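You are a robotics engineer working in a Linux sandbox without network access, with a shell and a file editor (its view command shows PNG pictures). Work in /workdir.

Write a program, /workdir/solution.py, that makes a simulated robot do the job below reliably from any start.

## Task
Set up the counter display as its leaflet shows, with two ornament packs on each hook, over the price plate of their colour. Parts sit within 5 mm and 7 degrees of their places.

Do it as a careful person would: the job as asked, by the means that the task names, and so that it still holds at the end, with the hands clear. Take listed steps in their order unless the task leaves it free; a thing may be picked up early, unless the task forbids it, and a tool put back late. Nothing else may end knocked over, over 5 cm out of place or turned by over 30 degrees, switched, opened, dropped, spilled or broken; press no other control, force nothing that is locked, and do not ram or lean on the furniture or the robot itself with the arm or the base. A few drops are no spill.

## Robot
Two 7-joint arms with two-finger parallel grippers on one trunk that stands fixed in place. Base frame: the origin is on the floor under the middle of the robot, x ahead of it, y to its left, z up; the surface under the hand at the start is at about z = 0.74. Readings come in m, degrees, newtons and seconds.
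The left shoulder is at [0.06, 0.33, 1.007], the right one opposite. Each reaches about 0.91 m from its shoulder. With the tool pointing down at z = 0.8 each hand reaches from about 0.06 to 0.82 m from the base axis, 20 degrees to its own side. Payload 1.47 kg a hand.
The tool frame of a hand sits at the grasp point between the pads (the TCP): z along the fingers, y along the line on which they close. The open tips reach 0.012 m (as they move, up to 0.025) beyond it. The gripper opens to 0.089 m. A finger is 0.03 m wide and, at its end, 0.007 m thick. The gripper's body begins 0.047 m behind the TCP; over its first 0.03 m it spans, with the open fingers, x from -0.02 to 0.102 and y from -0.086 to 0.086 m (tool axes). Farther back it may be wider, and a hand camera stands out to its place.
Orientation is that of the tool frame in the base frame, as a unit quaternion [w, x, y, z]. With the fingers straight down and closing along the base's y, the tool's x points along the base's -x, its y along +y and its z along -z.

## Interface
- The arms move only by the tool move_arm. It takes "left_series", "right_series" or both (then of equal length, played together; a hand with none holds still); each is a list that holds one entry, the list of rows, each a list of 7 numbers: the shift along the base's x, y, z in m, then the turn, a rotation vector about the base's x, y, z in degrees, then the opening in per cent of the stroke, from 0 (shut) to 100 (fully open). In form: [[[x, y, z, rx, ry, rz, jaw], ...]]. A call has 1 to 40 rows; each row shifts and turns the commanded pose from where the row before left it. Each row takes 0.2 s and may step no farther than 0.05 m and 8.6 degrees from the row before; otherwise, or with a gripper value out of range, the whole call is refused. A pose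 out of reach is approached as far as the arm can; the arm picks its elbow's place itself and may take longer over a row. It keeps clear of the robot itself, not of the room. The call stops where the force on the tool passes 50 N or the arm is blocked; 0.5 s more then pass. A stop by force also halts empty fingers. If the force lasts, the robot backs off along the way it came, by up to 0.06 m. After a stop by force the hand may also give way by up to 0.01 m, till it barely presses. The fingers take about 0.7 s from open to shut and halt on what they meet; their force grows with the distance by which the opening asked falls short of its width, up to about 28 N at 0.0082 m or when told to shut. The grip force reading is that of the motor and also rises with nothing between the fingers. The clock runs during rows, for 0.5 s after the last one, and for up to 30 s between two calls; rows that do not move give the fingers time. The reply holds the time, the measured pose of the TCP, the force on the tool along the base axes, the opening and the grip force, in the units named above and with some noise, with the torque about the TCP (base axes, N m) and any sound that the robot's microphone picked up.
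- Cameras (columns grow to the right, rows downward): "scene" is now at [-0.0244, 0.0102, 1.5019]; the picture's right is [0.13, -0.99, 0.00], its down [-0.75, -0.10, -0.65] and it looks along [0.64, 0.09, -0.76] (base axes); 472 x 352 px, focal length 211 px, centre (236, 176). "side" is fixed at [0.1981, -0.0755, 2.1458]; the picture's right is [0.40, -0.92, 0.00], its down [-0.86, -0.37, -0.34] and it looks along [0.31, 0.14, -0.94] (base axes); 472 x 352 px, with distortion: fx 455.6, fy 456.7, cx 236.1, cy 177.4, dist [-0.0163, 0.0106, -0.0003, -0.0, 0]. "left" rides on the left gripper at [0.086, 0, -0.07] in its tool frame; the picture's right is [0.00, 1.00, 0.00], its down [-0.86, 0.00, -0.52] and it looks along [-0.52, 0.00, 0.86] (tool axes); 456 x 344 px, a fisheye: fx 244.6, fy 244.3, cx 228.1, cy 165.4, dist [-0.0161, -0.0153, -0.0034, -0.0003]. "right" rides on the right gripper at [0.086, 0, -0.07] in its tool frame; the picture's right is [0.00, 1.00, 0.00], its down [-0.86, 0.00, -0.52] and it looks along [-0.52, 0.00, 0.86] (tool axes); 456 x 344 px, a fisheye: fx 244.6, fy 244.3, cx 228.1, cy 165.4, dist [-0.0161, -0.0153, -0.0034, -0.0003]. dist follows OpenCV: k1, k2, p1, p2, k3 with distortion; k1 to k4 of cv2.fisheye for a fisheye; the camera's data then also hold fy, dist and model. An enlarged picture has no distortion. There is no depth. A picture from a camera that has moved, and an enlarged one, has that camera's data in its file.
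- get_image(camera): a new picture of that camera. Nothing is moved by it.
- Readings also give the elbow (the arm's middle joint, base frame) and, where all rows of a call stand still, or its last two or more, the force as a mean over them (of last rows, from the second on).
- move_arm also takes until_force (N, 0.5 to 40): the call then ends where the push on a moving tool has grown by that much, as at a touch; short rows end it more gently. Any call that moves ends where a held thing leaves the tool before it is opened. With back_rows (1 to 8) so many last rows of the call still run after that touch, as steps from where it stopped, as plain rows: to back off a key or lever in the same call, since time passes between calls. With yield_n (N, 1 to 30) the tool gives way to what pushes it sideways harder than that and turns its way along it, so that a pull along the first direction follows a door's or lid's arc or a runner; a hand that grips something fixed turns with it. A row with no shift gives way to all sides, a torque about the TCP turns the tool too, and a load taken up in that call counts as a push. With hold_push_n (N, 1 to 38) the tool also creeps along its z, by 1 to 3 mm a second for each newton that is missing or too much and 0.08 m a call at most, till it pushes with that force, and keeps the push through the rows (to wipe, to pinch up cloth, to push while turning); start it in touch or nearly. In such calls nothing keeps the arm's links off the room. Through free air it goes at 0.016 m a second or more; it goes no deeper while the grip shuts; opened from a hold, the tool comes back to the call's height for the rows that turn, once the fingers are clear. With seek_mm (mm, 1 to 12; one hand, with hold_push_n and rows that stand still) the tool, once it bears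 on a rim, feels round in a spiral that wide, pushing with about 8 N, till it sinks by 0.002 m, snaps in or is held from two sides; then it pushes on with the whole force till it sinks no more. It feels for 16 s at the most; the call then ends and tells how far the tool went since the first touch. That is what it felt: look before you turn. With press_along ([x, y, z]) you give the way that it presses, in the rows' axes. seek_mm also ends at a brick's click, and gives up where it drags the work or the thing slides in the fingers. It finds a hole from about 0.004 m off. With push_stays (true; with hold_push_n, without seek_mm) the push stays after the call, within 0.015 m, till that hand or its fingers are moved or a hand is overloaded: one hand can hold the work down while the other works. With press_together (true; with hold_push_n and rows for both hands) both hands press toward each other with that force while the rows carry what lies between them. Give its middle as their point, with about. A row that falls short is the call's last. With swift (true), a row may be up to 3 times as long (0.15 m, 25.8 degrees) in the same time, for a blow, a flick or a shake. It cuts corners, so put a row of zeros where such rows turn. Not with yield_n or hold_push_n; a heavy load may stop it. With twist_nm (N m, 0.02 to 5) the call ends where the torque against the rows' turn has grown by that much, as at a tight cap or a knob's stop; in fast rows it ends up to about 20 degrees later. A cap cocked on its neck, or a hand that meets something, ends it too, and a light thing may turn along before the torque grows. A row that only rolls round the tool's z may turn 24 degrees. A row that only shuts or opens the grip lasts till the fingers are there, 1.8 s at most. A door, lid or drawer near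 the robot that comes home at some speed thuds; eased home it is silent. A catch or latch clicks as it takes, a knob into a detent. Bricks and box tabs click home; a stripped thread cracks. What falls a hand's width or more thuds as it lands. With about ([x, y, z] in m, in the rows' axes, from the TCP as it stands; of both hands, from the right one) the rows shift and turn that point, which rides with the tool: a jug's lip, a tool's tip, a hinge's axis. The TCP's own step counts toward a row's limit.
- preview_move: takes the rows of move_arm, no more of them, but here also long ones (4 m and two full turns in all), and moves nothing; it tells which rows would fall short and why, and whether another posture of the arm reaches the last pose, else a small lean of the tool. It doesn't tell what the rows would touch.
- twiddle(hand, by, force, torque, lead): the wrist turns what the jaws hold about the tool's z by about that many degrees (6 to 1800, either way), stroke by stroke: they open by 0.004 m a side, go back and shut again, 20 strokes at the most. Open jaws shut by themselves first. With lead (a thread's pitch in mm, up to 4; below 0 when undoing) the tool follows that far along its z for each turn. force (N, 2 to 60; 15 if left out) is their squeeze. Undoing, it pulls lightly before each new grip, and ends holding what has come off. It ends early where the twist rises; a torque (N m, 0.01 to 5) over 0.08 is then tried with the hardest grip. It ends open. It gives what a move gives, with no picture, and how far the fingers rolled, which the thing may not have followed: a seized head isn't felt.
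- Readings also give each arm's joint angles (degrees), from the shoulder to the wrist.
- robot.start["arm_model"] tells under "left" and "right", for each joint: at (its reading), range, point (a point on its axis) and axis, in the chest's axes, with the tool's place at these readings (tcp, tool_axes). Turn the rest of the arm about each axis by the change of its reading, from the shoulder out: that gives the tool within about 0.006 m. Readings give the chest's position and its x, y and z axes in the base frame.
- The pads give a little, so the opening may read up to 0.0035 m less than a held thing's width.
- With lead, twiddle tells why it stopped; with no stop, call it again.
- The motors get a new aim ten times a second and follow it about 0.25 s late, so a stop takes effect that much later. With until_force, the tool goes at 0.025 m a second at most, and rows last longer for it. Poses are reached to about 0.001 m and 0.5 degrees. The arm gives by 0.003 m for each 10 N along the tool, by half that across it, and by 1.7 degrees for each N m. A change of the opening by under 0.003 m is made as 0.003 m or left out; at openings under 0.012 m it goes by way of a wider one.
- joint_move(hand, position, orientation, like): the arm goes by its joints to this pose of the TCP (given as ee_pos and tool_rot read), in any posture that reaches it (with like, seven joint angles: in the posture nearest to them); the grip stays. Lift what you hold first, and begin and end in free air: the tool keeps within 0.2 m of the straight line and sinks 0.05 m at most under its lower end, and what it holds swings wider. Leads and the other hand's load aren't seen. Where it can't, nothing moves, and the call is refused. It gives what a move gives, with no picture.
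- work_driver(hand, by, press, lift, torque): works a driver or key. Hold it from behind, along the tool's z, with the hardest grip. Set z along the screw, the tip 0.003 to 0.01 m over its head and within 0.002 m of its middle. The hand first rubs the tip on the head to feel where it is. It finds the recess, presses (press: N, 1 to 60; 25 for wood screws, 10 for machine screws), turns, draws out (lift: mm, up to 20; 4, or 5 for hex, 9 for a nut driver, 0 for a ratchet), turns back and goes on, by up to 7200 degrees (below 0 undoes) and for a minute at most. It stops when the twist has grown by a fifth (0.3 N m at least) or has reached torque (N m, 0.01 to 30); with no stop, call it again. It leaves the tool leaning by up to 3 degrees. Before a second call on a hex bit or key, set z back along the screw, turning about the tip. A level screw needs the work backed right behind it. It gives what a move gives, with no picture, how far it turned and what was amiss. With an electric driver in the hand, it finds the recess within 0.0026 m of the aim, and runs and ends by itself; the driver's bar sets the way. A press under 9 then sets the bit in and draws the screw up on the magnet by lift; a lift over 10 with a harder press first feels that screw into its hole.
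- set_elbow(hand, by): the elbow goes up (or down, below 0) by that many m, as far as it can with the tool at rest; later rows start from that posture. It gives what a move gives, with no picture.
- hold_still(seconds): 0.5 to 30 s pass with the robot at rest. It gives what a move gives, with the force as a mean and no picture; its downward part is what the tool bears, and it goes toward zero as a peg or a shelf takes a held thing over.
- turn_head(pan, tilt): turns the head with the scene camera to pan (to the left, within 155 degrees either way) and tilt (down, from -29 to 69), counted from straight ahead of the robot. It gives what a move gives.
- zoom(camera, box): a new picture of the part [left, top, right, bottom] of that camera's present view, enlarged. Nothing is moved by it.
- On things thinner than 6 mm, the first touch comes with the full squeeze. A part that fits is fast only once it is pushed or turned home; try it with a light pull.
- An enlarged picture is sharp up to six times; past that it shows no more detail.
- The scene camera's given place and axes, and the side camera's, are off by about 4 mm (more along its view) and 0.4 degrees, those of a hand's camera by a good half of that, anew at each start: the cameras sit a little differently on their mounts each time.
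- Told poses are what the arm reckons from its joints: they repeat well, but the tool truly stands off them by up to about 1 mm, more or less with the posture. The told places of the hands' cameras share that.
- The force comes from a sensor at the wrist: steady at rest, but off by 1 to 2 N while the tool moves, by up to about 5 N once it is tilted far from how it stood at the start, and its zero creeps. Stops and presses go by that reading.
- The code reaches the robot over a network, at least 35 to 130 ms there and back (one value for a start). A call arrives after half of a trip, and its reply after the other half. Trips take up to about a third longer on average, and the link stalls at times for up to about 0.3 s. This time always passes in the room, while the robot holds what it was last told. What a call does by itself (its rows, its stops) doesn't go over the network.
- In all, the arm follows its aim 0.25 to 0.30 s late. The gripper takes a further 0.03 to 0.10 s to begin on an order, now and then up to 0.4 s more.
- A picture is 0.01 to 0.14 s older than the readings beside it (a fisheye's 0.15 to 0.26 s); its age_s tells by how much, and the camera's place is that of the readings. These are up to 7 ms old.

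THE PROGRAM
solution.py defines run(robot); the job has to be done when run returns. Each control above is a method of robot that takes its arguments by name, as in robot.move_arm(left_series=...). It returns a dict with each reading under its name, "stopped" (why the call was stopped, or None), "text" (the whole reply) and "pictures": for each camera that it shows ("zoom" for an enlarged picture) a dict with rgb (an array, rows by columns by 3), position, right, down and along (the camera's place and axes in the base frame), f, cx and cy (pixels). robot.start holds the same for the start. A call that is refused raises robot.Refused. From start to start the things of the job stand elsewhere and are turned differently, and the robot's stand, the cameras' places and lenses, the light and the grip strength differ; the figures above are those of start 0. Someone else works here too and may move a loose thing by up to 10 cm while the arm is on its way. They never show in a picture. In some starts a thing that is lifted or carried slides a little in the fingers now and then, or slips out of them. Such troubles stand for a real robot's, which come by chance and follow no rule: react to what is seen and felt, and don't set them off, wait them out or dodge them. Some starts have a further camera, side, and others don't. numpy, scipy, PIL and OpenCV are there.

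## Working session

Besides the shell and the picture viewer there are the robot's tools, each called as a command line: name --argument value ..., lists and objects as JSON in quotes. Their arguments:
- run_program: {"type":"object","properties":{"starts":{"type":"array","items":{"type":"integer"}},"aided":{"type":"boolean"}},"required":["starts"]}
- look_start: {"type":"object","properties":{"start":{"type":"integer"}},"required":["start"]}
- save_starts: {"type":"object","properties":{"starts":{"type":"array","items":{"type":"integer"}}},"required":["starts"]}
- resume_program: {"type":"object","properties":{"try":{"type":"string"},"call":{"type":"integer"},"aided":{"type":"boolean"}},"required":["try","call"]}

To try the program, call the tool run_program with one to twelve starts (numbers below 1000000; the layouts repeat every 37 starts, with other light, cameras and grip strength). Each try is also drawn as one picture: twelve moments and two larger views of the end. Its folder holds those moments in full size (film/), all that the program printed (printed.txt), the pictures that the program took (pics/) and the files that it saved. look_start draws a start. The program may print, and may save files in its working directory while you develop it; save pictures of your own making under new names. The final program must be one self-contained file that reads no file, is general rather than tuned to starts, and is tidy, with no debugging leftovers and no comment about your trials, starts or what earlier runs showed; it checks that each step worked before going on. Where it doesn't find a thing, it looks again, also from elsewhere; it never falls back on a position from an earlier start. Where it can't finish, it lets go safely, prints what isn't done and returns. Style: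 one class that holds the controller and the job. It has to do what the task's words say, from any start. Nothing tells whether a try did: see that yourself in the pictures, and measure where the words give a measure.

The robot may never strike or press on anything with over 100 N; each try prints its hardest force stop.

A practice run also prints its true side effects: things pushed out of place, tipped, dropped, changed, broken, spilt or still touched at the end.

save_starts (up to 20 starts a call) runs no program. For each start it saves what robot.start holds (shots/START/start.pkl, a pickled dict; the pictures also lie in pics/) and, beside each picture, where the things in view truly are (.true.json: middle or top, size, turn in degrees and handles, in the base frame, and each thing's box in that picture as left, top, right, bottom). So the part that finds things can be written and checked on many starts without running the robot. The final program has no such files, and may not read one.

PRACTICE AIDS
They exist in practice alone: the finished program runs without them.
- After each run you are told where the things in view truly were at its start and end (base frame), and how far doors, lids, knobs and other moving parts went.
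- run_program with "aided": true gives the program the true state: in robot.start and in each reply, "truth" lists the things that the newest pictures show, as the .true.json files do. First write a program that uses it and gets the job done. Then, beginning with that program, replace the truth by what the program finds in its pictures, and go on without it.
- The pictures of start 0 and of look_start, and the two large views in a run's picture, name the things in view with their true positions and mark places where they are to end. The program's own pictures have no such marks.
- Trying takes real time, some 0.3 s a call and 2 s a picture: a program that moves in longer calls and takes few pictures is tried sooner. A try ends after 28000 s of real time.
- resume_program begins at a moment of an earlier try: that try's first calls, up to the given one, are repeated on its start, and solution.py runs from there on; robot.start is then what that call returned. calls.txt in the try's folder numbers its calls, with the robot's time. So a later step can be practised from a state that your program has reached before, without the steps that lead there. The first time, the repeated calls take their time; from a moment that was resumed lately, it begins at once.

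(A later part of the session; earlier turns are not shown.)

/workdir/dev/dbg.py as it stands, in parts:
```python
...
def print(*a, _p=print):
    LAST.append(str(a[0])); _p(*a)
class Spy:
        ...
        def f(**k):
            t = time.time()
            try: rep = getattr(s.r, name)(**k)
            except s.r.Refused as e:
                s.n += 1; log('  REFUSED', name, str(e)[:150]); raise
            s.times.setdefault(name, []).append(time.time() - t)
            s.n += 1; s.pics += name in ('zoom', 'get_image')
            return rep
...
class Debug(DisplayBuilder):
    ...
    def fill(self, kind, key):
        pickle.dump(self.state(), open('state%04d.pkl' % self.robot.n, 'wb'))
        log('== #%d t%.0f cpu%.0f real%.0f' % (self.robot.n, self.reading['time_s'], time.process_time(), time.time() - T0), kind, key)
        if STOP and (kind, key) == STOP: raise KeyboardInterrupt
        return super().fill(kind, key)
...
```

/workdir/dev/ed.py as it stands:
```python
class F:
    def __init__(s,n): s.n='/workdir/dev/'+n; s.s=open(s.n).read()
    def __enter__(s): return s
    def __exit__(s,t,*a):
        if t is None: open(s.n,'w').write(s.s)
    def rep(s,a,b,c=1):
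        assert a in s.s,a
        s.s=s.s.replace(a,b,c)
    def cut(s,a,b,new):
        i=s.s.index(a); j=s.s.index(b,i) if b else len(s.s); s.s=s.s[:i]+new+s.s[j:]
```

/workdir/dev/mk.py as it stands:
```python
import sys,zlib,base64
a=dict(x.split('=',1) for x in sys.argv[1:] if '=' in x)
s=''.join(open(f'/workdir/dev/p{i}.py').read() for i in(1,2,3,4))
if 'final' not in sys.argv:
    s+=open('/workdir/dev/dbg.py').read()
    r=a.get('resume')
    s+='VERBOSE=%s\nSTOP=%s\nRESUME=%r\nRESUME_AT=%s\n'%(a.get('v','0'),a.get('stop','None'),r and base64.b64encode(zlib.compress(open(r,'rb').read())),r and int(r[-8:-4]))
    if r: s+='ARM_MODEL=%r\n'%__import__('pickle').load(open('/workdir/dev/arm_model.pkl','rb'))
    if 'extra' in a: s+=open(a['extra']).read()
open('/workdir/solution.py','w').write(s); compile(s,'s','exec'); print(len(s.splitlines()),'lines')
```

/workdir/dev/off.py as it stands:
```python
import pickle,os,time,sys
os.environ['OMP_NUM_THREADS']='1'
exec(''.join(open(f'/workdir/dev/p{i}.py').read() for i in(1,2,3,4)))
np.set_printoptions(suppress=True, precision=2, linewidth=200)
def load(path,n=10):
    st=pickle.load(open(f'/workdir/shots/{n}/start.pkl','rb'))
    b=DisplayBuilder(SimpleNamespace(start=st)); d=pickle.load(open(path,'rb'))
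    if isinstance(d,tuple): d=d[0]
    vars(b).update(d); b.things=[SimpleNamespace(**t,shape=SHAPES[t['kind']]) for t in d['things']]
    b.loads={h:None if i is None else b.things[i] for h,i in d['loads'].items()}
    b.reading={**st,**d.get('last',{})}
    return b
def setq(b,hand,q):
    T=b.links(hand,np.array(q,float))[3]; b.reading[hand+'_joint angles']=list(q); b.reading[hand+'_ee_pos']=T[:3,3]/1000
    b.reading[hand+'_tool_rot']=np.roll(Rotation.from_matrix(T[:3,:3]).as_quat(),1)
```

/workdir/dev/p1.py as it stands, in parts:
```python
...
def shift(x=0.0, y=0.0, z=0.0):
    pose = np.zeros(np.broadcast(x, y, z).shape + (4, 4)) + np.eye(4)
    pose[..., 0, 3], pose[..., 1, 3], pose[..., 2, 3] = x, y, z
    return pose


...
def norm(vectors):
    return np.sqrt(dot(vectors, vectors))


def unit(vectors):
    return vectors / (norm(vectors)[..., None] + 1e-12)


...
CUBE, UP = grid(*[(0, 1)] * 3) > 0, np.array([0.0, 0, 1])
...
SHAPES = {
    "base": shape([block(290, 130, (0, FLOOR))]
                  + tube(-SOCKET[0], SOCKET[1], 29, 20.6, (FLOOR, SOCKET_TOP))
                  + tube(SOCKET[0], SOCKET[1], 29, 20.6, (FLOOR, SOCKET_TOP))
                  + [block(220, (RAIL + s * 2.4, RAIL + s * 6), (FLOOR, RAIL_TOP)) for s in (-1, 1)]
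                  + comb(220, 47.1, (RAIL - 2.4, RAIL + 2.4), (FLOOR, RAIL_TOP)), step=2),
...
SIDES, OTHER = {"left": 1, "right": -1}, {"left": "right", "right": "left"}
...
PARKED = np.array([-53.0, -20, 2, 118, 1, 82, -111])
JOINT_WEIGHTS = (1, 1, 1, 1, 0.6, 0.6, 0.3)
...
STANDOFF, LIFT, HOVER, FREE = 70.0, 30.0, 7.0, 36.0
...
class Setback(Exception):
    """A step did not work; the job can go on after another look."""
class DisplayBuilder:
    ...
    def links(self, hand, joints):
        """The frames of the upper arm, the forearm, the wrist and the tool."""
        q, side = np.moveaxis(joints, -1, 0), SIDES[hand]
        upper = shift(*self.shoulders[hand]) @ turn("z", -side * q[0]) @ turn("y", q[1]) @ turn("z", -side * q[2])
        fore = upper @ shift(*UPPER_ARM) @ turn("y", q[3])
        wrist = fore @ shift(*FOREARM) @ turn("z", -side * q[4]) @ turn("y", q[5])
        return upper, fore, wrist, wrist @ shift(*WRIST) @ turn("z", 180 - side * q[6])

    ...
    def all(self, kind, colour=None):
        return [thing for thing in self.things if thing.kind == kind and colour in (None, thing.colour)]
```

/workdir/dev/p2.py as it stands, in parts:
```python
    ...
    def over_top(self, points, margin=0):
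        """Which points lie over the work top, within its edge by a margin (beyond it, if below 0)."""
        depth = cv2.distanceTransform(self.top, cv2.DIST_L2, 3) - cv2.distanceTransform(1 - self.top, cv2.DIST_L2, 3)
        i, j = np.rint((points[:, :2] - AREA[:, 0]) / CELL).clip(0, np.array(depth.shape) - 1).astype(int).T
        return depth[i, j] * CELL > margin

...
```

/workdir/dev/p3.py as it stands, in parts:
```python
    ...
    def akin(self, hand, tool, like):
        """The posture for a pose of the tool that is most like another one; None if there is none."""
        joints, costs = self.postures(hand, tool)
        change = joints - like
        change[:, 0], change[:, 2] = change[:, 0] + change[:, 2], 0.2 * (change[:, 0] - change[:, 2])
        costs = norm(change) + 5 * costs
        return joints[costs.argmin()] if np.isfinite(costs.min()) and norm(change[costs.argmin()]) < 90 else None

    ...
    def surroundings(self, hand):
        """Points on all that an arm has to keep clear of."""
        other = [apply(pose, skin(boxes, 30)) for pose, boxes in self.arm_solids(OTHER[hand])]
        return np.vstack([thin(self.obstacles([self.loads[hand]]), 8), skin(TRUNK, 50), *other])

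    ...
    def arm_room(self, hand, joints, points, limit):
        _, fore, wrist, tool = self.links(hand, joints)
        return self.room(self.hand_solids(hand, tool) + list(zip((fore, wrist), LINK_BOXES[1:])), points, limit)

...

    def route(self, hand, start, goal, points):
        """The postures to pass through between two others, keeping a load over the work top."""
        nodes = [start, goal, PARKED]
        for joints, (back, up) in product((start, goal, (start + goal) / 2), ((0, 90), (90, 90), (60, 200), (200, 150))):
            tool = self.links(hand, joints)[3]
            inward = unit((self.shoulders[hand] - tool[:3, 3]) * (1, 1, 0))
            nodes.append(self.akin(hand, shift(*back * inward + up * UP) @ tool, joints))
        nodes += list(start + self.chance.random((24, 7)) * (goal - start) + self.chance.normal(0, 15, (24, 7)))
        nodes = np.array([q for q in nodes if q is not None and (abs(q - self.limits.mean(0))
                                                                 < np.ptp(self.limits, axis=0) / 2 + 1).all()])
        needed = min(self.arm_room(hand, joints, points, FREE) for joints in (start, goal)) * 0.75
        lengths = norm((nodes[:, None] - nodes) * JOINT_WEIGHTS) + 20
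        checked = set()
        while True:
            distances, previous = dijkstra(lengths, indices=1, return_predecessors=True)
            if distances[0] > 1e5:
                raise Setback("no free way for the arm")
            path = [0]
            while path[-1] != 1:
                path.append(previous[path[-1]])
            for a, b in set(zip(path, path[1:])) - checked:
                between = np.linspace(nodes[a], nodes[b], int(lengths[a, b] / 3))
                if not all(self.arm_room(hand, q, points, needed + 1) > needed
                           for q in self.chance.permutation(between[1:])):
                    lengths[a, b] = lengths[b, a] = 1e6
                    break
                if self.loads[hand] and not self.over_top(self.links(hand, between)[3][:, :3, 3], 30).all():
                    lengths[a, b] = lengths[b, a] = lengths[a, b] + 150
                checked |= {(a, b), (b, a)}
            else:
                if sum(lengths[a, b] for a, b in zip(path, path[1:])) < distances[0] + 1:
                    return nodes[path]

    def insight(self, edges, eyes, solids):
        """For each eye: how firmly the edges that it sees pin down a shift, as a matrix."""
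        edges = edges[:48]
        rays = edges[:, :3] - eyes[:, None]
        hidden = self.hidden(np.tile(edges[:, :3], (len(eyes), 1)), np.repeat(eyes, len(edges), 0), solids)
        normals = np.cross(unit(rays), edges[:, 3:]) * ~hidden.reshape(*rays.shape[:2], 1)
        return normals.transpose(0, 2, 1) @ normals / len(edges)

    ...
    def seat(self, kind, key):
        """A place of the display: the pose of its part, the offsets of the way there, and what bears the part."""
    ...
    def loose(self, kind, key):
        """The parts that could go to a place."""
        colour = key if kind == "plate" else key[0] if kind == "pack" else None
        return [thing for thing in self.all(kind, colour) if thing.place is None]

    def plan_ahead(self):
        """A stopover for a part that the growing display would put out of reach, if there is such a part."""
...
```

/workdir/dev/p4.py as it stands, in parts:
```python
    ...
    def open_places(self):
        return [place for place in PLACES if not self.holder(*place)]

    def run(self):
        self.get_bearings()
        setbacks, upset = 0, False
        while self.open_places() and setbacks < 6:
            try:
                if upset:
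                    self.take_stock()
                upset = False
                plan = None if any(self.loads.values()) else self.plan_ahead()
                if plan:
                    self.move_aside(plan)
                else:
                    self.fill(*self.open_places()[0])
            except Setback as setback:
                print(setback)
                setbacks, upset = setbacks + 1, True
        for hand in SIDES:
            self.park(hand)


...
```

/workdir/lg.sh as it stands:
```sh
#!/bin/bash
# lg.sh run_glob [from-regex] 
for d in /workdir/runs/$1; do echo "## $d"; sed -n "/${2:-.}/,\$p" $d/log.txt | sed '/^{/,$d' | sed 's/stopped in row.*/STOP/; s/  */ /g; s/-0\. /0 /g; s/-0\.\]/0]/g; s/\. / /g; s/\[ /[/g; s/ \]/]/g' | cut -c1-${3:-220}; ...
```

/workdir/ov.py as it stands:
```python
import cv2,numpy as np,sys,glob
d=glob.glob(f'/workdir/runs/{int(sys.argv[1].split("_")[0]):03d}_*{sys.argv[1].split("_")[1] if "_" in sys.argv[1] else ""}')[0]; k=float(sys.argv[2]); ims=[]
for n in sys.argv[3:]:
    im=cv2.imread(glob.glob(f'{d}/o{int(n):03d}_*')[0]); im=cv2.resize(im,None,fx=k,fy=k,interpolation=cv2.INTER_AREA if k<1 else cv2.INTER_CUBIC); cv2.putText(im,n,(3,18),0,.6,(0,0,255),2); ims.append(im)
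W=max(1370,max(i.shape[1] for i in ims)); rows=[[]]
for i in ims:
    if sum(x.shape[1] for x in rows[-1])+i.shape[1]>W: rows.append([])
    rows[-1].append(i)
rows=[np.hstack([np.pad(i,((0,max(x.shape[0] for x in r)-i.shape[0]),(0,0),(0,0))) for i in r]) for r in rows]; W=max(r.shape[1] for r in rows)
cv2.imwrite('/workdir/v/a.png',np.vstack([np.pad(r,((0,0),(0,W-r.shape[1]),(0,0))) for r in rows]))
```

```bash
cd /workdir/dev; python3 - <<'EOF'
exec(open('/workdir/dev/off.py').read())
b=load('/workdir/runs/016_start10/state0367.pkl')
start=b.akin('left',b.aims['left'],np.array([10.3, 33.2, 50.1, 119.3, -63.4, 45.4, -77.1])); goal=PARKED; hand='left'; self=b
setq(b,'left',start); setq(b,'right',PARKED); b.reading['left_opening']=.018
pts=b.surroundings('left')
print(b.links(hand,PARKED)[3][:3,3], b.links(hand,start)[3][:3,3])
for joints, (back, up) in product((start, goal, (start + goal) / 2), ((0, 90), (90, 90), (60, 200), (200, 150))):
    tool = self.links(hand, joints)[3]
    inward = unit((self.shoulders[hand] - tool[:3, 3]) * (1, 1, 0))
    T=shift(*back * inward + up * UP) @ tool
    q=self.akin(hand, T, joints)
    print(T[:3,3],q, None if q is None else (round(b.arm_room(hand,q,pts,100)),[round(b.arm_room('left',x,pts,100)) for x in np.linspace(joints,q,8)]))
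t=time.time(); [b.arm_room(hand,start,pts,30) for _ in range(100)]; print(time.time()-t,len(pts))
EOF
```

```text
[ 299.42  618.97 1082.57] [357.02 -93.57 858.53]
[357.02 -93.57 948.53] [-14.02  22.    82.41 116.43 -45.73  61.11 -90.  ] (50, [42, 35, 30, 25, 25, 31, 40, 50])
[305.37 -19.87 948.53] [  82.75  -13.4   -19.91  136.38  -27.64   50.89 -100.  ] (33, [42, 41, 42, 33, 19, 13, 23, 33])
[ 322.59  -44.43 1058.53] [  67.53  -11.76   -4.47  117.84  -19.15   66.45 -110.  ] (24, [42, 42, 35, 27, 24, 13, 16, 24])
[ 242.24   70.21 1008.53] None None
[ 299.42  618.97 1172.57] [ -49.34  -16.37   -0.96   99.76    0.04   96.61 -110.  ] (100, [93, 97, 100, 100, 100, 100, 100, 100])
[ 242.    549.67 1172.57] [ -49.89  -32.69   -0.46  112.41    0.06  100.28 -110.  ] (43, [93, 89, 83, 76, 64, 54, 48, 43])
[ 261.14  572.77 1282.57] [ -49.72  -15.86   -0.64   78.53    0.15  117.33 -110.  ] (78, [93, 98, 98, 93, 90, 85, 82, 78])
[ 171.83  464.96 1232.57] [ -50.14  -44.69   -0.26  107.15    0.14  117.54 -110.  ] (0, [93, 83, 64, 46, 32, 4, 2, 0])
[ 509.27  365.66 1022.16] [ -73.17   -3.07   79.09  110.22  -21.23   78.6  -105.  ] (0, [0, 0, 0, 0, 0, 0, 0, 0])
[ 419.55  358.56 1022.16] [ -10.31  -18.43   17.98  127.35  -18.5    78.54 -105.  ] (26, [0, 0, 0, 0, 0, 3, 13, 26])
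[ 449.46  360.92 1132.16] [ -10.42  -11.98   17.9   104.07  -20.07   94.95 -110.  ] (67, [0, 0, 0, 0, 0, 11, 40, 67])
[ 309.9   349.87 1082.16] [   5.67  -38.92    8.11  133.1   -17.9    95.15 -105.  ] (100, [0, 0, 0, 12, 41, 72, 96, 100])
0.24270343780517578 24907
```

```bash
cd /workdir/dev; python3 - <<'EOF'
from ed import F
with F('p3.py') as f:
    f.cut("    def route(self, hand, start, goal, points):", "    def insight(", '''    def route(self, hand, start, goal, points):
        """The postures to pass through between two others."""
        room, nodes = min(self.arm_room(hand, joints, points, FREE) for joints in (start, goal)), [start, goal]
        for count, needed in ((0, 0.75 * room), (40, 0.75 * room), (60, 0.55 * room), (80, 0.3 * room)):
            for share in self.chance.uniform(-0.3, 1.3, count).clip(0, 1):
                joints = start + share * (goal - start)
                detour = self.chance.normal((0, 0, 110), (60, 60, 70))
                joints = self.akin(hand, shift(*detour) @ self.links(hand, joints)[3], joints)
                if joints is not None and self.arm_room(hand, joints, points, FREE) > needed:
                    nodes.append(joints)
            path = self.shortest(hand, np.array(nodes), points, needed)
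            if path:
                return [nodes[k] for k in path]
        raise Setback(f"there is no free way for the {hand} arm")

    def shortest(self, hand, nodes, points, needed):
        """The shortest roomy way from the first of some postures to the second; a load stays over the work top."""
        lengths, checked = norm((nodes[:, None] - nodes) * JOINT_WEIGHTS) + 20, set()
        while True:
            distances, previous = dijkstra(lengths, indices=1, return_predecessors=True)
            if distances[0] > 1e5:
                return None
            path = [0]
            while path[-1] != 1:
                path.append(previous[path[-1]])
            unchecked = set(zip(path, path[1:])) - checked
            if not unchecked:
                return path
            for a, b in unchecked:
                between = np.linspace(nodes[a], nodes[b], int(lengths[a, b] / 3))
                if not all(self.arm_room(hand, joints, points, needed + 1) > needed
                           for joints in self.chance.permutation(between[1:])):
                    lengths[a, b] = lengths[b, a] = 1e6
                    break
                if self.loads[hand] and not self.over_top(self.links(hand, between)[3][:, :3, 3], 30).all():
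                    lengths[a, b] = lengths[b, a] = lengths[a, b] + 150
                checked |= {(a, b), (b, a)}

''')
EOF
cat > feas.py <<'EOF'
exec(open('/workdir/dev/off.py').read())
def world(n):
    st=pickle.load(open(f'/workdir/shots/{n}/start.pkl','rb'))
    b=DisplayBuilder(SimpleNamespace(start=st)); b.reading=dict(st)
    for h in SIDES: setq(b,h,PARKED)
    b.things,b.top,b.bare=pickle.load(open(f'/workdir/surv/t{n}.pkl','rb'))
    for t in b.things: t.shape=SHAPES[t.kind]
    return b
def desc(p):
    T=p.target@p.frame
    return '%s%.0f/%.0f c%.0f'%(p.hand[0],p.width,np.degrees(np.arccos(-T[2,2])),p.cost)
class Done(Exception): pass
if __name__=='__main__':
  for n in map(int,sys.argv[1:]):
    b=world(n); t0=time.time(); out=[]
    def aside(p): out.append('ASIDE-'+p.thing.kind[:2]); p.thing.pose=p.target
    def pick(p): out.append(p.thing.kind[:2]+':'+desc(p)); p.thing.pose=p.target; p.thing.place=cur[1]
    b.move_aside=aside; b.pick=pick
    for i in range(30):
        if not b.open_places(): break
        cur=b.open_places()[0]
        p=b.plan_ahead() if len(b.open_places())>11 else None
        if p: out.append('AHEAD'); aside(p); continue
        try: b.fill(*cur)
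        except Setback as e:
            out.append('FAIL '+cur[0]); t=b.loose(*cur)[0]; t.pose=b.seat(*cur)[0]; t.place=cur[1]
    base=b.all('base')[0].pose
    print(n,'%.0fs'%(time.time()-t0),' '.join(out),flush=True)
EOF
python3 - <<'EOF'
exec(open('/workdir/dev/off.py').read())
b=load('/workdir/runs/016_start10/state0367.pkl')
q=b.akin('left',b.aims['left'],np.array([10.3, 33.2, 50.1, 119.3, -63.4, 45.4, -77.1]))
setq(b,'left',q); setq(b,'right',PARKED); b.reading['left_opening']=.018
pts=b.surroundings('left')
for i in range(3):
    t=time.time(); r=b.route('left',q,PARKED,pts); print(len(r),round(time.time()-t,1))
EOF
(timeout 560 python3 feas.py 0 1 2 3 4 5 6 7 > f_a.txt 2>&1 &); timeout 560 python3 feas.py 10 11 14 19 21 24 31 33 > f_b.txt 2>&1; sleep 5; cat f_a.txt f_b.txt
```

```text
4 0.9
4 2.2
5 0.9
0 24s up:l20/0 c2 up:l20/30 c2 ba:l6/15 c2 ho:l12/0 c3 ho:l12/15 c3 ho:l12/15 c4 pl:l4/30 c4 pl:l4/60 c5 pl:l46/30 c5 pa:l44/15 c3 pa:r44/15 c2 pa:r44/15 c3 pa:r44/45 c7 pa:r44/30 c6 pa:l44/15 c4
1 36s AHEAD ASIDE-pa AHEAD ASIDE-pa up:l20/15 c2 up:l20/30 c3 ba:l6/45 c4 ho:l12/45 c5 ho:l12/45 c5 ho:l16/30 c6 pl:l4/30 c3 pl:l4/15 c6 pl:l4/15 c6 pa:l44/15 c3 pa:l44/15 c2 pa:r44/15 c2 pa:r44/45 c4 pa:r44/15 c4 pa:l44/15 c3
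2 29s up:l20/0 c2 up:l20/15 c2 ba:l6/0 c2 ho:r12/0 c3 ho:r12/0 c3 ho:l12/15 c3 pl:l4/30 c4 pl:l4/60 c6 pl:l4/15 c4 pa:r44/15 c3 pa:r44/15 c3 pa:r44/0 c3 pa:r44/0 c3 pa:r44/15 c4 pa:r44/15 c5
3 28s AHEAD ASIDE-ho up:l20/15 c2 up:l20/45 c3 ba:l6/30 c3 ho:l12/15 c3 ho:l16/15 c5 ASIDE-ho ho:l12/45 c4 pl:l4/30 c3 pl:l4/60 c5 pl:l4/15 c6 pa:r44/15 c3 pa:r44/15 c2 pa:r44/15 c3 pa:r44/15 c4 pa:r44/60 c5 pa:r44/15 c4
4 29s AHEAD ASIDE-ho up:l20/0 c2 up:l20/45 c2 ba:r6/0 c2 ho:r12/0 c3 ho:r12/0 c3 ho:r12/15 c3 pl:l4/30 c4 pl:l4/60 c5 pl:r4/15 c4 pa:r44/15 c3 pa:r44/0 c3 pa:l44/15 c2 pa:r44/0 c4 pa:r44/0 c3 pa:r44/0 c3
5 22s up:l20/15 c2 up:l20/30 c3 ba:r6/15 c3 ho:l16/15 c6 ho:l16/15 c7 ASIDE-ho ho:r12/15 c3 pl:l4/30 c3 pl:l4/15 c6 pl:l4/15 c4 pa:l44/15 c3 pa:r44/15 c2 pa:r44/15 c2 pa:r44/30 c5 pa:r44/15 c4 ASIDE-pa pa:r44/0 c3
6 26s up:l20/15 c2 up:l20/45 c2 ba:l6/15 c3 ho:l12/15 c3 ho:l12/30 c4 ho:l16/30 c6 pl:l4/30 c3 pl:l4/60 c5 pl:r4/30 c4 pa:r44/15 c3 pa:r44/15 c2 pa:r44/15 c3 pa:r44/15 c4 pa:l44/15 c4 pa:r44/0 c3
10 28s up:l20/15 c2 up:r20/0 c2 ba:r6/0 c4 ho:r12/0 c3 ho:l12/0 c3 ho:r12/0 c4 pl:r4/15 c4 pl:l4/60 c5 pl:l4/15 c4 pa:r44/15 c3 pa:l44/15 c2 pa:r44/15 c5 pa:r44/15 c4 pa:r44/30 c7 pa:r44/15 c7
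11 25s up:l20/15 c2 up:l20/60 c6 ba:l6/30 c3 ho:l12/15 c3 ho:l12/30 c4 ho:l12/45 c6 pl:l4/30 c3 pl:l4/15 c6 pl:l4/15 c6 pa:r44/15 c3 pa:r44/15 c2 pa:r44/15 c3 pa:r44/15 c4 ASIDE-pa pa:l44/15 c4 pa:r44/15 c4
14 21s up:l20/15 c2 up:l20/15 c2 ba:l6/15 c4 ho:l12/0 c3 ho:l12/15 c3 ho:l12/15 c4 pl:l4/30 c3 pl:l4/15 c6 pl:l4/15 c4 pa:l44/0 c3 pa:r44/15 c3 pa:r44/15 c3 pa:r44/15 c5 pa:r44/15 c4 pa:l44/15 c4
19 25s up:l20/15 c2 up:l20/15 c2 ba:l6/0 c2 ho:r12/0 c3 ho:l12/0 c3 ho:l12/15 c3 pl:r4/30 c5 pl:l4/15 c6 pl:l4/30 c3 pa:r44/0 c3 pa:r44/15 c6 pa:r44/15 c8 pa:r44/0 c3 pa:r44/15 c3 pa:r44/15 c4
21 24s up:l20/15 c2 up:l20/15 c2 ba:r6/0 c3 ho:l12/0 c3 ho:l12/0 c3 ho:l12/0 c3 pl:l4/15 c6 pl:l4/15 c6 pl:l4/30 c3 pa:r44/0 c3 pa:r44/15 c6 pa:r44/15 c8 ASIDE-pa pa:l44/15 c3 pa:r44/15 c3 pa:r44/15 c4
24 22s up:l20/15 c2 up:l20/60 c5 ba:l6/60 c6 ho:l12/60 c5 ho:l16/30 c6 ASIDE-ho ho:r16/15 c6 pl:l4/30 c3 pl:l4/60 c5 pl:r4/30 c4 pa:r44/30 c3 pa:r44/15 c2 pa:r44/15 c3 pa:r44/15 c4 pa:r44/15 c4 ASIDE-pa pa:r44/15 c4
31 27s AHEAD ASIDE-pa up:l20/0 c2 up:l20/45 c2 ba:r6/15 c3 ho:l12/15 c3 ho:l12/15 c3 ho:l12/30 c4 pl:l4/30 c3 pl:l4/15 c6 pl:l4/15 c4 pa:l44/0 c3 pa:r44/15 c2 pa:r44/15 c3 pa:r44/15 c4 pa:r44/0 c3 pa:r44/0 c3
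33 30s AHEAD ASIDE-pa up:l20/15 c2 up:l20/15 c2 ba:l6/15 c2 ho:l12/0 c3 ho:l12/15 c3 ho:r12/15 c4 pl:l4/30 c3 pl:l4/15 c6 pl:l4/30 c3 pa:l44/0 c3 pa:l44/15 c2 pa:r44/15 c2 pa:l44/0 c3 pa:r44/15 c4 pa:r44/0 c3
```

```bash
cd /workdir/dev; sed -i 's/setbacks < 6/setbacks < 2/' p4.py; python3 mk.py v=1 resume=/workdir/runs/014_start10/state0327.pkl
```

```text
1718 lines
```

resume_program --try "014_start10" --call 327

```text
start 10: the program ran to its end; ended at 1115 s after 412 calls; force stops 0; side effects: none; picture: runs/017_start10/film.png
truly, at the start (base frame, m): display base middle [0.437, -0.092, 0.763], turned -90.0 degrees; slotted upright middle [0.531, 0.166, 0.82], turned -98.0 degrees; slotted upright middle [0.522, 0.097, 0.82], turned 82.0 degrees; notched crossbar middle [0.23, -0.031, 0.751], turned 91.0 degrees; bar hook middle [0.41, 0.283, 0.755], turned -176.0 degrees; snowflake ornament pack middle [0.464, -0.289, 0.778], turned -107.0 degrees; snowflake ornament pack middle [0.49, -0.428, 0.778], turned -46.0 degrees; price plate middle [0.443, 0.143, 0.76], turned -98.0 degrees; bar hook middle [0.271, 0.235, 0.755], turned 54.0 degrees; penguin ornament pack middle [0.714, -0.35, 0.778], turned -83.0 degrees; penguin ornament pack middle [0.373, -0.307, 0.778], turned -35.0 degrees; price plate middle [0.482, 0.137, 0.76], turned -98.0 degrees; bar hook middle [0.547, 0.241, 0.755], turned -98.0 degrees; star ornament pack middle [0.551, -0.101, 0.778], turned -162.0 degrees; star ornament pack middle [0.32, -0.36, 0.778], turned -176.0 degrees; price plate middle [0.403, 0.148, 0.76], turned -98.0 degrees
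truly, at the end (base frame, m): display base middle [0.437, -0.092, 0.763], turned -90.0 degrees; slotted upright middle [0.476, 0.036, 0.827], turned -90.0 degrees; slotted upright middle [0.477, -0.22, 0.827], turned 90.0 degrees; notched crossbar middle [0.476, -0.092, 0.893], turned -90.0 degrees; bar hook middle [0.442, -0.017, 0.896], turned -90.0 degrees; snowflake ornament pack middle [0.428, -0.017, 0.852], turned 91.0 degrees; snowflake ornament pack middle [0.447, -0.017, 0.854], turned 91.0 degrees; price plate middle [0.382, -0.017, 0.767], turned -90.0 degrees; bar hook middle [0.442, -0.167, 0.897], turned -90.0 degrees; penguin ornament pack middle [0.401, -0.116, 0.776], turned 99.0 degrees; penguin ornament pack middle [0.446, -0.093, 0.854], turned 91.0 degrees; price plate middle [0.381, -0.093, 0.767], turned 90.0 degrees; bar hook middle [0.442, -0.093, 0.897], turned -90.0 degrees; star ornament pack middle [0.449, -0.167, 0.854], turned 90.0 degrees; star ornament pack middle [0.32, -0.36, 0.778], turned -176.0 degrees; price plate middle [0.382, -0.167, 0.767], turned -89.0 degrees
the pack has not stayed in its place
no pack is found
END #739 pics 155 t1115 cpu129 real915
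```

```bash
cd /workdir; ./lg.sh "017*" . 170 | grep -v "grip [lr] [0-9.]* [0-9.]* 0\.[0-9]" | cut -c1-170 | sed -n 1,260p
```

```text
## /workdir/runs/017_start10
== #330 t519 cpu5 real6 plate red
 pick left plate [481 137 745.] w 46 tilt 30 cost 5.4 tcp [0 0 40.]
 #331 glide r err [-0.95 -0.42 -0.88 0 0 0] F [-0.2, -0.3, -0.4] 
 #338 glide l err [1.13 0.57 0.61 0.21 -0.05 0.01] F [0.0, -0.3, -0.3] 
 fit o36 plate 0.93/0.45 [-0.1 -0.1 0 0 0 -0.6] wob [0.4]
 #341 glide l err [1.62 0.56 0.03 0.32 0.06 0.07] F [-0.1, 0.0, -0.3] 
 #342 grip l 0 46.0 23.0
 #343 glide l err [1.92 0.06 0.33 0.31 -0.05 0.07] F [-0.2, -0.4, -0.8] 
 #344 glide l err [1.36 0.37 0.05 0.01 0.11 0] F [-0.1, -0.5, -0.6] 
 #348 glide l err [-0.35 -0.46 -0.19 0.07 0.12 0.17] F [0.4, -0.5, -0.2] 
 fit o37 plate 0.94/0.82 [0.1 -1 -0.3 -0.1 0 0.2] wob [1.4 1.6]
 #355 glide l err [0.45 -0.26 -0.19 0.07 0.01 0.17] F [0.0, -0.2, -0.2] 
 fit o38 plate 0.85/1.68 [0.4 -0.8 -0.4 0.1 0.1 0.4] ; base 0.86/1.38 [0.1 0.2 0.1 0 0 0.1] ; upright 0.82/0.55 [-0.3 -0.1 0 -0.1 0.3 0.6] wob [0.9 1.1 1 0.4]
 #361 glide l err [0.36 -0.29 0.4 0.22 -0.13 0.01] F [0.5, -0.4, -0.1] 
 #362 glide l err [0.06 -0.39 1 0.22 -0.13 0.01] F [0.5, -0.1, 0.1] STOP
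 #363 glide l err [0 0 0 0 0 0.] F [0.4, -0.4, 0.0] 
 #365 glide l err [0.62 0.27 0.39 -0.11 0 -0.03] F [0.5, -0.6, -0.4] 
 fit o39 plate 0.96/0.98 [-0.2 0.1 -0.3 -0.1 -0.2 -0.2] ; base 0.84/0.21 [-0.1 -0.1 0 0 0 -0.1] wob [1.2 1.1]
 misfit [('plate', array([1 , 0.2]))]
== #367 t584 cpu18 real105 plate green
 pick left plate [402 148 745.] w 4 tilt 15 cost 3.7 tcp [-17 0 45.]
 #370 glide l err [1.12 0.54 0.53 0 0.11 0] F [0.6, -0.8, -0.6] 
 #375 glide l err [-0.03 0.93 -1.1 0.04 0.31 -0.07] F [0.2, -0.8, -0.3] 
 fit o40 plate 0.94/0.52 [1.5 -0.6 0 0 0 -1.9] wob [0.7]
 #378 glide l err [-0.48 0.76 -0.39 0 0.28 0.51] F [0.1, -0.5, -0.3] 
 #379 grip l 0 3.9 20.4
 #380 glide l err [-0.18 0.76 0.01 0.17 0.29 0.35] F [0.5, -0.6, -0.5] 
 #381 glide l err [-0.19 0.13 0.53 -0.16 0.01 0] F [0.5, -0.5, -1.1] 
 #385 glide l err [-1.03 -0.31 0.96 0.02 0 0.05] F [0.4, -0.8, -0.5] 
 fit o41 plate 0.90/0.85 [1.8 -0.1 0 0.5 0.2 0.3] wob [1.2 2.3]
 #391 glide l err [-1.13 -0.71 0.16 -0.06 0.08 0.06] F [0.4, -0.5, -0.1] 
 fit o42 plate 0.90/2.08 [0.7 -0.6 -0.4 -1.1 0.3 -0.2] ; base 0.73/1.26 [0.2 0.1 0.1 0 0 0.2] ; upright 0.66/0.37 [-0.1 -0.2 0 0.1 -0.4 -0.2] wob [0.4 2.2 0.4 2]
 #397 glide l err [-1.19 -0.57 0.18 0.02 -0.07 0.12] F [0.4, -0.6, -0.3] 
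 #398 glide l err [-0.99 -0.57 8.98 0.02 -0.07 0.12] F [0.3, -0.6, 0.2] STOP
 #399 glide l err [-0.1 0.1 -0.42 0 0 0] F [0.3, -0.6, -0.5] 
 #400 glide l err [-0.05 -0.39 0.48 -0.06 -0.15 0.11] F [0.3, -0.6, -0.6] 
 #401 glide l err [-0.15 -0.59 1.08 0.03 -0.06 0.04] F [0.3, -0.8, 1.4] 
 #402 glide l err [0 0 0 -0.01 -0.01 0.08] F [0.4, -1.0, 0.4] 
 #404 glide l err [-0.01 -0.17 -0.1 -0.08 -0.08 -0.01] F [0.3, -0.6, -0.7] 
 fit o43 plate 0.90/1.08 [-0.1 0.4 -0.2 -0.5 0.2 0.2] ; base 0.86/0.44 [-0.5 0.2 0 0 0 -0.1] wob [0.8 2.2]
 misfit [('plate', array([0.8, 0.7]))]
== #406 t644 cpu24 real199 pack ('blue', 0)
 pick right pack [489 -428 740.] w 44 tilt 15 cost 2.7 tcp [0 -4 52.]
 #407 glide l err [-0.09 -0.02 -0.6 0 0.16 0.02] F [0.7, -0.4, -0.8] 
 #415 glide r err [-0.08 0 0.14 -0.03 -0.27 -0.06] F [0.0, 0.1, 0.0] 
 fit o44 pack 0.95/0.56 [0.2 2.7 0 0 0 -0.4] wob [1.2]
 #418 glide r err [-0.21 -0.2 0.05 0.02 -0.27 -0.15] F [-0.2, 0.1, 0.2] 
 #419 grip r 41 43.7 5.3
 #420 glide r err [0.29 0.2 0.45 0.02 -0.27 -0.15] F [0.2, 0.4, -0.3] 
 #421 glide r err [-0.31 0.12 0.9 0.11 0.04 -0.01] F [-0.1, -0.1, -0.2] 
 #424 glide r err [-0.02 0.88 0.32 0.18 -0.15 -0.12] F [0.1, -0.4, -0.1] 
 fit o45 pack 0.91/0.81 [0.1 0.3 -0.4 0.2 -0.1 0.1] wob [1.1 1.1]
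 #431 glide r err [-0.28 1.45 0.56 0.18 -0.04 -0.12] F [0.0, -0.5, -0.2] 
 fit o46 pack 0.91/1.32 [0.1 0.4 1.1 0 0 0] ; hook 0.81/1.30 [0.2 0.4 -0.8 2.5 -0.7 0.3] ; base 0.83/0.76 [0.5 0 0 0 0 -0.1] wob [1.6 0.5 1.6 0.5]
 #437 glide r err [0.11 0.96 -0.26 0.07 -0.18 0.01] F [0.1, -0.9, -0.1] 
 fit o47 pack 0.83/1.62 [0.6 0.6 1.3 0 -0.2 -0.2] ; hook 0.82/1.30 [-0.3 0.4 -0.7 2.5 -0.6 0.4] ; base 0.84/0.73 [0 0.1 0 0 0 0] wob [2 0.4 2 0.4]
 #443 glide r err [-0.62 0.14 -0.57 0 -0.02 -0.17] F [-0.3, -0.8, -0.4] 
 #444 glide r err [-0.32 0.94 1.13 0 -0.14 -0.17] F [-0.1, -0.8, 1.1] STOP
 #445 glide r err [0 -0.1 0 0 0 0] F [-0.1, -0.9, 0.7] 
 #447 glide r err [-0.5 0.03 -0.87 0 0 0] F [-0.1, -0.4, 0.2] 
 fit o48 pack 0.95/1.24 [-0.2 -0.2 -1 0.3 0.3 0.8] ; hook 0.89/1.00 [-0.5 -0.1 0.4 0.5 0.1 0] wob [1 0.9]
 misfit [('pack', array([0.8, 0.8]))]
== #449 t707 cpu30 real291 pack ('red', 0)
 pick left pack [373 -307 740.] w 44 tilt 15 cost 2.5 tcp [0 -5 55.]
 #450 glide r err [-0.77 -0.06 -0.7 0.11 0.11 0.02] F [0.3, -0.8, -0.1] 
 #457 glide l err [-0.28 0.18 -0.36 -0.11 -0.04 0.17] F [0.5, -0.4, -0.1] 
 fit o49 pack 0.95/0.60 [0 -1.2 0 0 0 -4.7] wob [0.9]
 #460 glide l err [-0.17 -0.51 1.06 -0.26 0.01 -0.21] F [0.3, -0.9, 0.0] 
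 #461 grip l 41 43.7 5.3
 #462 glide l err [-0.47 -0.11 -1.14 0.1 0.07 -0.24] F [0.3, -0.3, -0.2] 
 #463 glide l err [0.09 -1.07 -0.1 0 0 0] F [0.1, -0.7, -0.1] 
 #468 glide l err [-0.49 0.01 0.49 0.01 -0.28 0.04] F [0.4, -0.3, -0.2] 
 fit o50 pack 0.91/0.68 [-0.2 -1.5 -0.7 0.5 -0.1 0] wob [1 1.6]
 #475 glide l err [-0.86 -0.23 0.03 0.01 -0.28 0.04] F [-0.1, -0.5, -0.4] 
 fit o51 pack 0.90/1.36 [-0.7 -0.8 0.1 0.5 -0.1 -0.1] ; hook 0.82/2.43 [-0.6 0 0.2 2 -0.2 -0.4] ; base 0.87/1.27 [-0.3 -0.3 0 0 0 0.1] wob [1.4 3 1.5 2.8]
 #481 glide l err [-1.55 0.79 -0.47 -0.03 -0.35 -0.18] F [0.1, -0.2, 0.0] 
 #482 glide l err [-1.35 0.39 -0.17 -0.03 -0.35 -0.18] F [0.4, -0.6, 0.3] 
 #483 glide l err [-1 0.1 0 0 0 0] F [0.2, -0.3, 0.0] 
 #485 glide l err [-1.97 0.34 -0.54 0 0 0] F [0.5, -0.5, -0.1] 
 fit o52 pack 0.90/1.25 [0.1 0.4 -0.6 0.4 0 0.2] ; hook 0.88/1.10 [-0.5 -0.8 -0.3 0.9 -0.1 0.7] wob [1.3 1.3]
 misfit [('pack', array([1.4, 0.7]))]
== #487 t773 cpu36 real384 pack ('green', 0)
 pick right pack [550 -101 740.] w 44 tilt 15 cost 4.9 tcp [0 -9 54.]
 #488 glide l err [-1.82 0.57 -0.31 0 0 0] F [0.2, -0.8, 0.0] 
 #496 glide r err [0.01 -0.05 -0.16 0.04 0.06 -0.2] F [-0.2, 0.2, 0.2] 
 fit o53 pack 0.84/0.60 [0.6 0.7 0 0 0 0.2] wob [0.1]
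 #499 glide r err [0.13 0.26 0.45 0.04 0.06 -0.36] F [0.0, 0.1, 0.2] 
 #500 grip r 41 43.7 4.7
 #501 glide r err [0.43 -0.04 0.35 -0.04 -0.02 -0.46] F [0.0, 0.2, -0.3] 
 #502 glide r err [-0.16 -0.27 0.25 -0.02 0.07 -0.57] F [-0.3, -0.2, 0.0] 
 #505 glide r err [0.45 -0.77 0.36 0.01 0.12 -0.03] F [0.1, -0.3, -0.2] 
 fit o54 pack 0.85/0.90 [0.1 -0.4 0 0.5 0.2 -0.6] wob [0.8 1]
 #512 glide r err [0.18 -0.31 -0.31 -0.1 0.12 -0.04] F [0.0, -0.7, -0.3] 
 fit o55 pack 0.81/1.82 [-0.4 -0.1 1.2 0.1 0.3 -0.6] ; hook 0.83/2.39 [0.2 0.1 0.8 2.2 -0.2 0.3] ; base 0.81/0.82 [0.4 0.1 -0.1 0 0 -0.1] wob [1.6 2 1.6 1.8]
 #518 glide r err [-0.16 -1.22 -0.22 0.36 -0.09 0.01] F [-0.2, -0.7, -0.1] 
 #519 glide r err [0.24 -0.92 -0.22 0.36 -0.09 0.01] F [-0.1, -0.3, 2.0] 
 #520 glide r err [-0.5 -1 0.1 0 0 0] F [0.1, -0.1, 1.3] 
 #522 glide r err [-0.06 -1.19 -1.14 0 0.11 0] F [0.1, -0.9, -0.3] 
 fit o56 pack 0.89/1.13 [-0.8 1 -1.2 1.1 0.1 -0.1] ; hook 0.84/1.14 [1.6 -0.7 -1 0.7 -0.3 0.1] wob [1.4 1]
 misfit [('pack', array([1 , 1.3]))]
== #524 t837 cpu41 real472 pack ('blue', 1)
 pick right pack [465 -289 740.] w 44 tilt 15 cost 3.9 tcp [0 -15 55.]
 #527 glide r err [-0.45 -0.98 -1.4 0 0 0] F [0.0, -0.6, -0.1] 
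 #531 glide r err [-1.09 0.15 -0.37 0.13 0.06 -0.01] F [-0.6, 0.4, -0.4] 
 fit o57 pack 0.95/0.56 [0.1 2.2 0 0 0 -1] wob [1.4]
 #534 glide r err [-1.19 0.79 -0.05 0.06 -0.37 0.05] F [-0.1, 0.4, 0.3] 
 #535 grip r 41 43.7 4.8
 #536 glide r err [-1.59 -0.31 0.45 0.06 -0.37 0.05] F [-0.2, -0.1, -0.6] 
 #537 glide r err [-1.45 -0.49 0.18 -0.02 -0.11 0] F [-0.4, 0.5, -0.2] 
 #540 glide r err [1.18 1.78 0.37 0.16 0.08 0.03] F [0.0, -0.8, -0.2] 
 fit o58 pack 0.91/0.93 [0 0.1 -0.8 0.7 0.1 -0.2] wob [1.2 1.5]
 #546 glide r err [1.21 1.04 0.51 0.06 0.08 -0.1] F [-0.3, -0.6, -0.3] 
 fit o59 pack 0.91/1.76 [0.1 -0.2 1.4 0.6 0 -0.6] ; hook 0.80/1.19 [-0.3 0.4 0 3.6 -0.9 0.8] ; base 0.91/0.85 [-0.1 -0.2 -0.1 0 0 0.1] wob [2 0.9 2.3 0.9]
 #552 glide r err [1.3 1.49 0.18 0.06 -0.14 -0.11] F [0.0, -0.9, -0.2] 
 fit o60 pack 0.90/1.76 [0.1 -0.7 1.4 0.2 0 -0.7] ; hook 0.80/1.19 [-0.1 0.6 0 3.5 -1 0.6] ; base 0.89/0.80 [0.1 -0.1 0 0 0 0] wob [2.1 0.8 2.4 0.8]
 #558 glide r err [1.35 0.72 0.89 0.1 -0.26 -0.2] F [0.0, -0.8, 0.0] 
 #559 glide r err [1.15 1.12 0.89 0.1 -0.26 -0.2] F [0.0, -0.8, 0.4] 
 #560 glide r err [1 0.7 0.7 0 0.11 0] F [0.0, -1.0, 0.1] 
 #562 glide r err [-0.07 0.34 0.26 0 0.11 0] F [-0.2, -0.8, 0.2] 
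 fit o61 pack 0.94/1.18 [0.9 0.6 -1.5 0.9 0 0.9] ; hook 0.86/0.72 [-0.2 0.2 -0.3 0.7 1.5 -0.6] wob [1.1 1.4]
 misfit [('pack', array([2.4, 1.2]))]
== #564 t895 cpu47 real560 pack ('red', 1)
 aside pack [300 175.]
 pick right pack [713 -350 740.] w 44 tilt 45 cost 9.4 tcp [0 15 39.]
 #567 glide r err [-0.09 0.41 0.7 0 0 0] F [-0.1, -0.7, -0.2] 
 fit o62 pack 0.95/0.55 [0.4 -0.4 0 0 0 0.4] wob [2.6]
 #575 glide r err [0.79 0.2 -0.09 -0.46 0.22 -0.17] F [-0.3, -1.7, -0.2] 
 #576 grip r 41 43.7 4.7
 #577 glide r err [0.19 0 -0.79 -0.36 0.33 -0.12] F [-0.3, -1.4, -0.8] 
 #578 glide r err [-0.19 0.46 -0.61 -0.02 0.26 0] F [0.1, -1.0, -0.3] 
 #584 glide r err [-0.13 0.53 0.1 0.1 0.3 -0.05] F [-0.6, 1.0, 0.3] 
 fit o63 pack 0.92/1.01 [0.3 1 -1.6 0.6 0 0.2] wob [1.5 2.3]
 #590 glide r err [0.27 0.43 0.5 0 0.3 -0.01] F [-0.3, 0.3, 0.1] 
 #591 glide r err [0.47 0.73 4.6 0 0.3 -0.01] F [-0.5, 0.8, 0.3] STOP
 #592 glide r err [0.1 0 0.1 0.11 -0.11 -0.04] F [-0.1, 0.8, -0.1] 
 #594 glide r err [-0.62 0.16 -0.37 0 -0.11 0] F [-0.9, 0.8, -0.3] 
 fit o64 pack 0.95/0.55 [0.5 0.1 0 0 0 0.2] wob [1.]
== #596 t946 cpu52 real628 pack ('red', 1)
 pick right pack [300 177 740.] w 44 tilt 15 cost 3.3 tcp [0 -7 52.]
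 #601 glide r err [-0.86 0.83 0.65 0.33 0.06 -0.33] F [-0.3, 0.0, 0.3] 
 fit o65 pack 0.92/0.55 [-0.1 0.5 0 0 0 0] wob [0.6]
 #604 glide r err [-0.42 0.66 0.86 0.33 0.06 -0.37] F [-0.3, 0.2, 0.1] 
 #605 grip r 41 43.7 4.7
 #606 glide r err [0.08 0.76 0.76 0.33 0.06 -0.37] F [0.1, -0.1, 0.1] 
 #607 glide r err [-0.17 0.44 0.7 0 0 0] F [-0.3, 0.0, 0.1] 
 #610 glide r err [-0.04 0.3 0.75 0.09 0.01 0.17] F [-0.1, 0.2, 0.0] 
 fit o66 pack 0.92/0.67 [0.6 0.1 -1.6 -0.2 -0.3 -1.2] wob [1.4 2.1]
 #617 glide r err [-0.11 0.06 0.79 -0.18 0.01 -0.15] F [-0.1, -0.1, -0.1] 
 fit o67 pack 0.90/1.33 [0.6 -0.1 0.2 -0.3 -0.5 -1] ; hook 0.87/1.07 [2.6 -0.4 -1.9 4.3 -0.4 0.8] ; base 0.75/0.48 [0.5 -0.2 0 0 0 0.1] wob [1.6 2.7 1.1 1.7]
 #623 glide r err [-0.75 0.18 0.5 -0.23 -0.17 -0.32] F [-1.4, 0.7, 0.3] 
 fit o68 pack 0.90/1.34 [0.9 0.2 0.5 -0.4 -0.5 -0.9] ; hook 0.91/1.07 [2.1 -0.2 -1.8 4.2 -0.6 0.5] ; base 0.76/0.46 [0 0.1 0 0 0 0] wob [1.9 2.2 1 1.1]
 #629 glide r err [-0.55 -0.79 0.18 -0.21 -0.11 -0.24] F [-0.8, 0.4, -0.2] 
 #630 glide r err [-0.15 -0.49 0.68 -0.21 -0.11 -0.24] F [-0.2, 0.3, 0.3] 
 #631 glide r err [0.2 -1 -0.2 0 0 0] F [-0.3, 0.2, -0.1] 
 #633 glide r err [0.03 0.23 0.49 0 0 0] F [-0.4, 0.2, 0.2] 
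 fit o69 pack 0.25/0.86 [-0.9 4.8 -0.5 0.7 0.5 1.3] ; hook 0.83/0.59 [-2.4 1.2 1.3 -2.3 0.2 -1] wob [1 0.4]
** #635 SETBACK the pack has not stayed in its place
 #638 glide r err [-0.01 -0.69 -0.1 0 0 0] F [0.1, 0.2, 0.1] 
 #640 glide r err [2.08 0.47 0.43 -0.03 -0.07 0.16] F [0.0, -0.2, 0.5] 
search o70 False missing [('pack', 'red', 1)] weak []
search o71 True missing [('pack', 'red', 1)] weak []
search o72 True missing [('pack', 'red', 1)] weak []
search o73 True missing [('pack', 'red', 1)] weak []
search o74 True missing [('pack', 'red', 1)] weak []
search o75 True missing [('pack', 'red', 1)] weak []
== #739 t1115 cpu129 real915 pack ('red', 1)
END #739 pics 155 t1115 cpu129 real915
```

View /workdir/runs/017_start10/film.png

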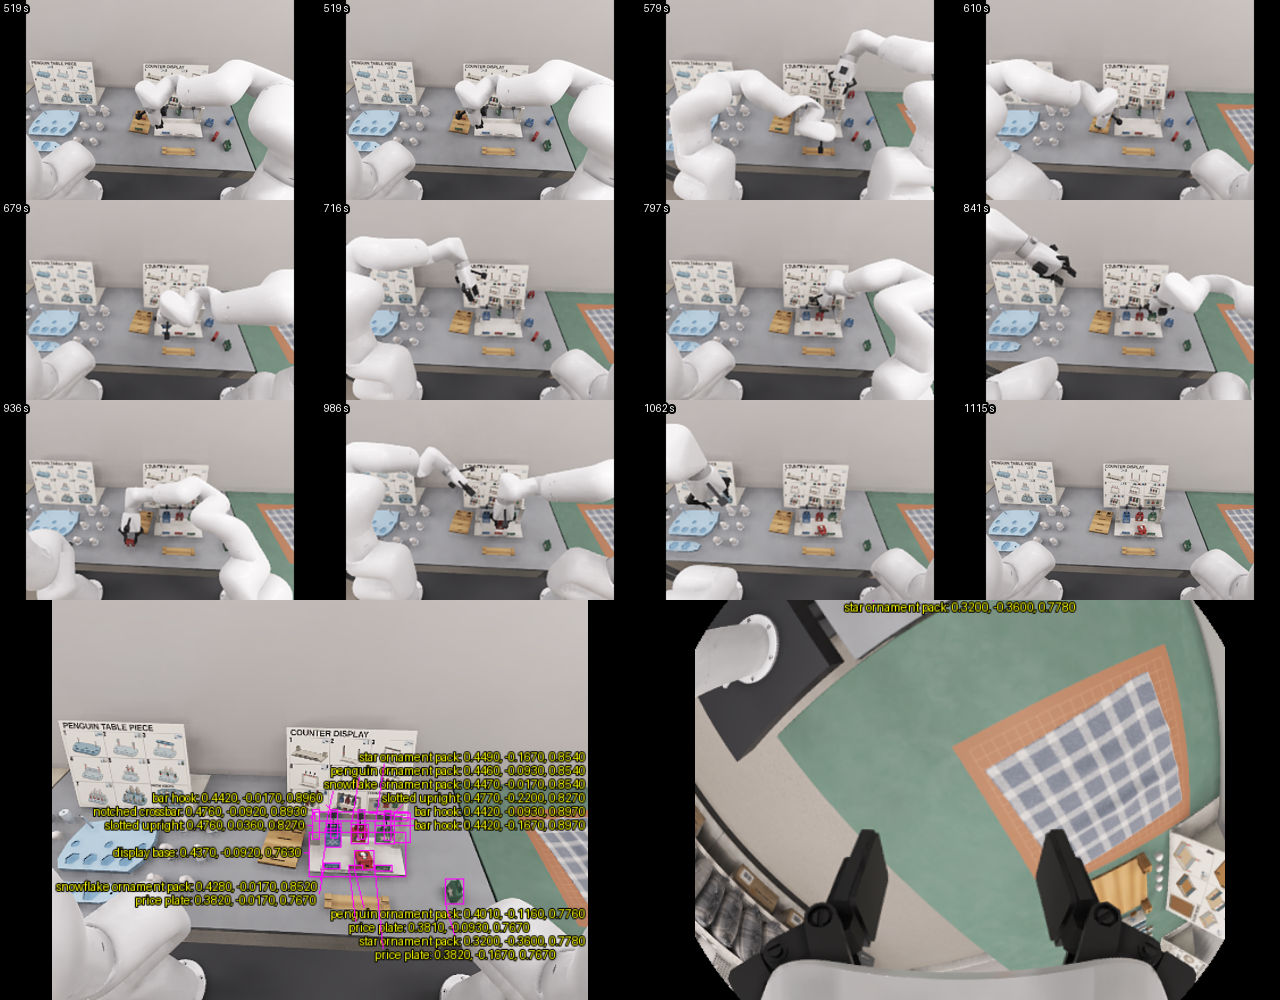

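```bash
cd /workdir; python3 ov.py 17 0.8 60 68 69 61
```

```text
(no output)
```

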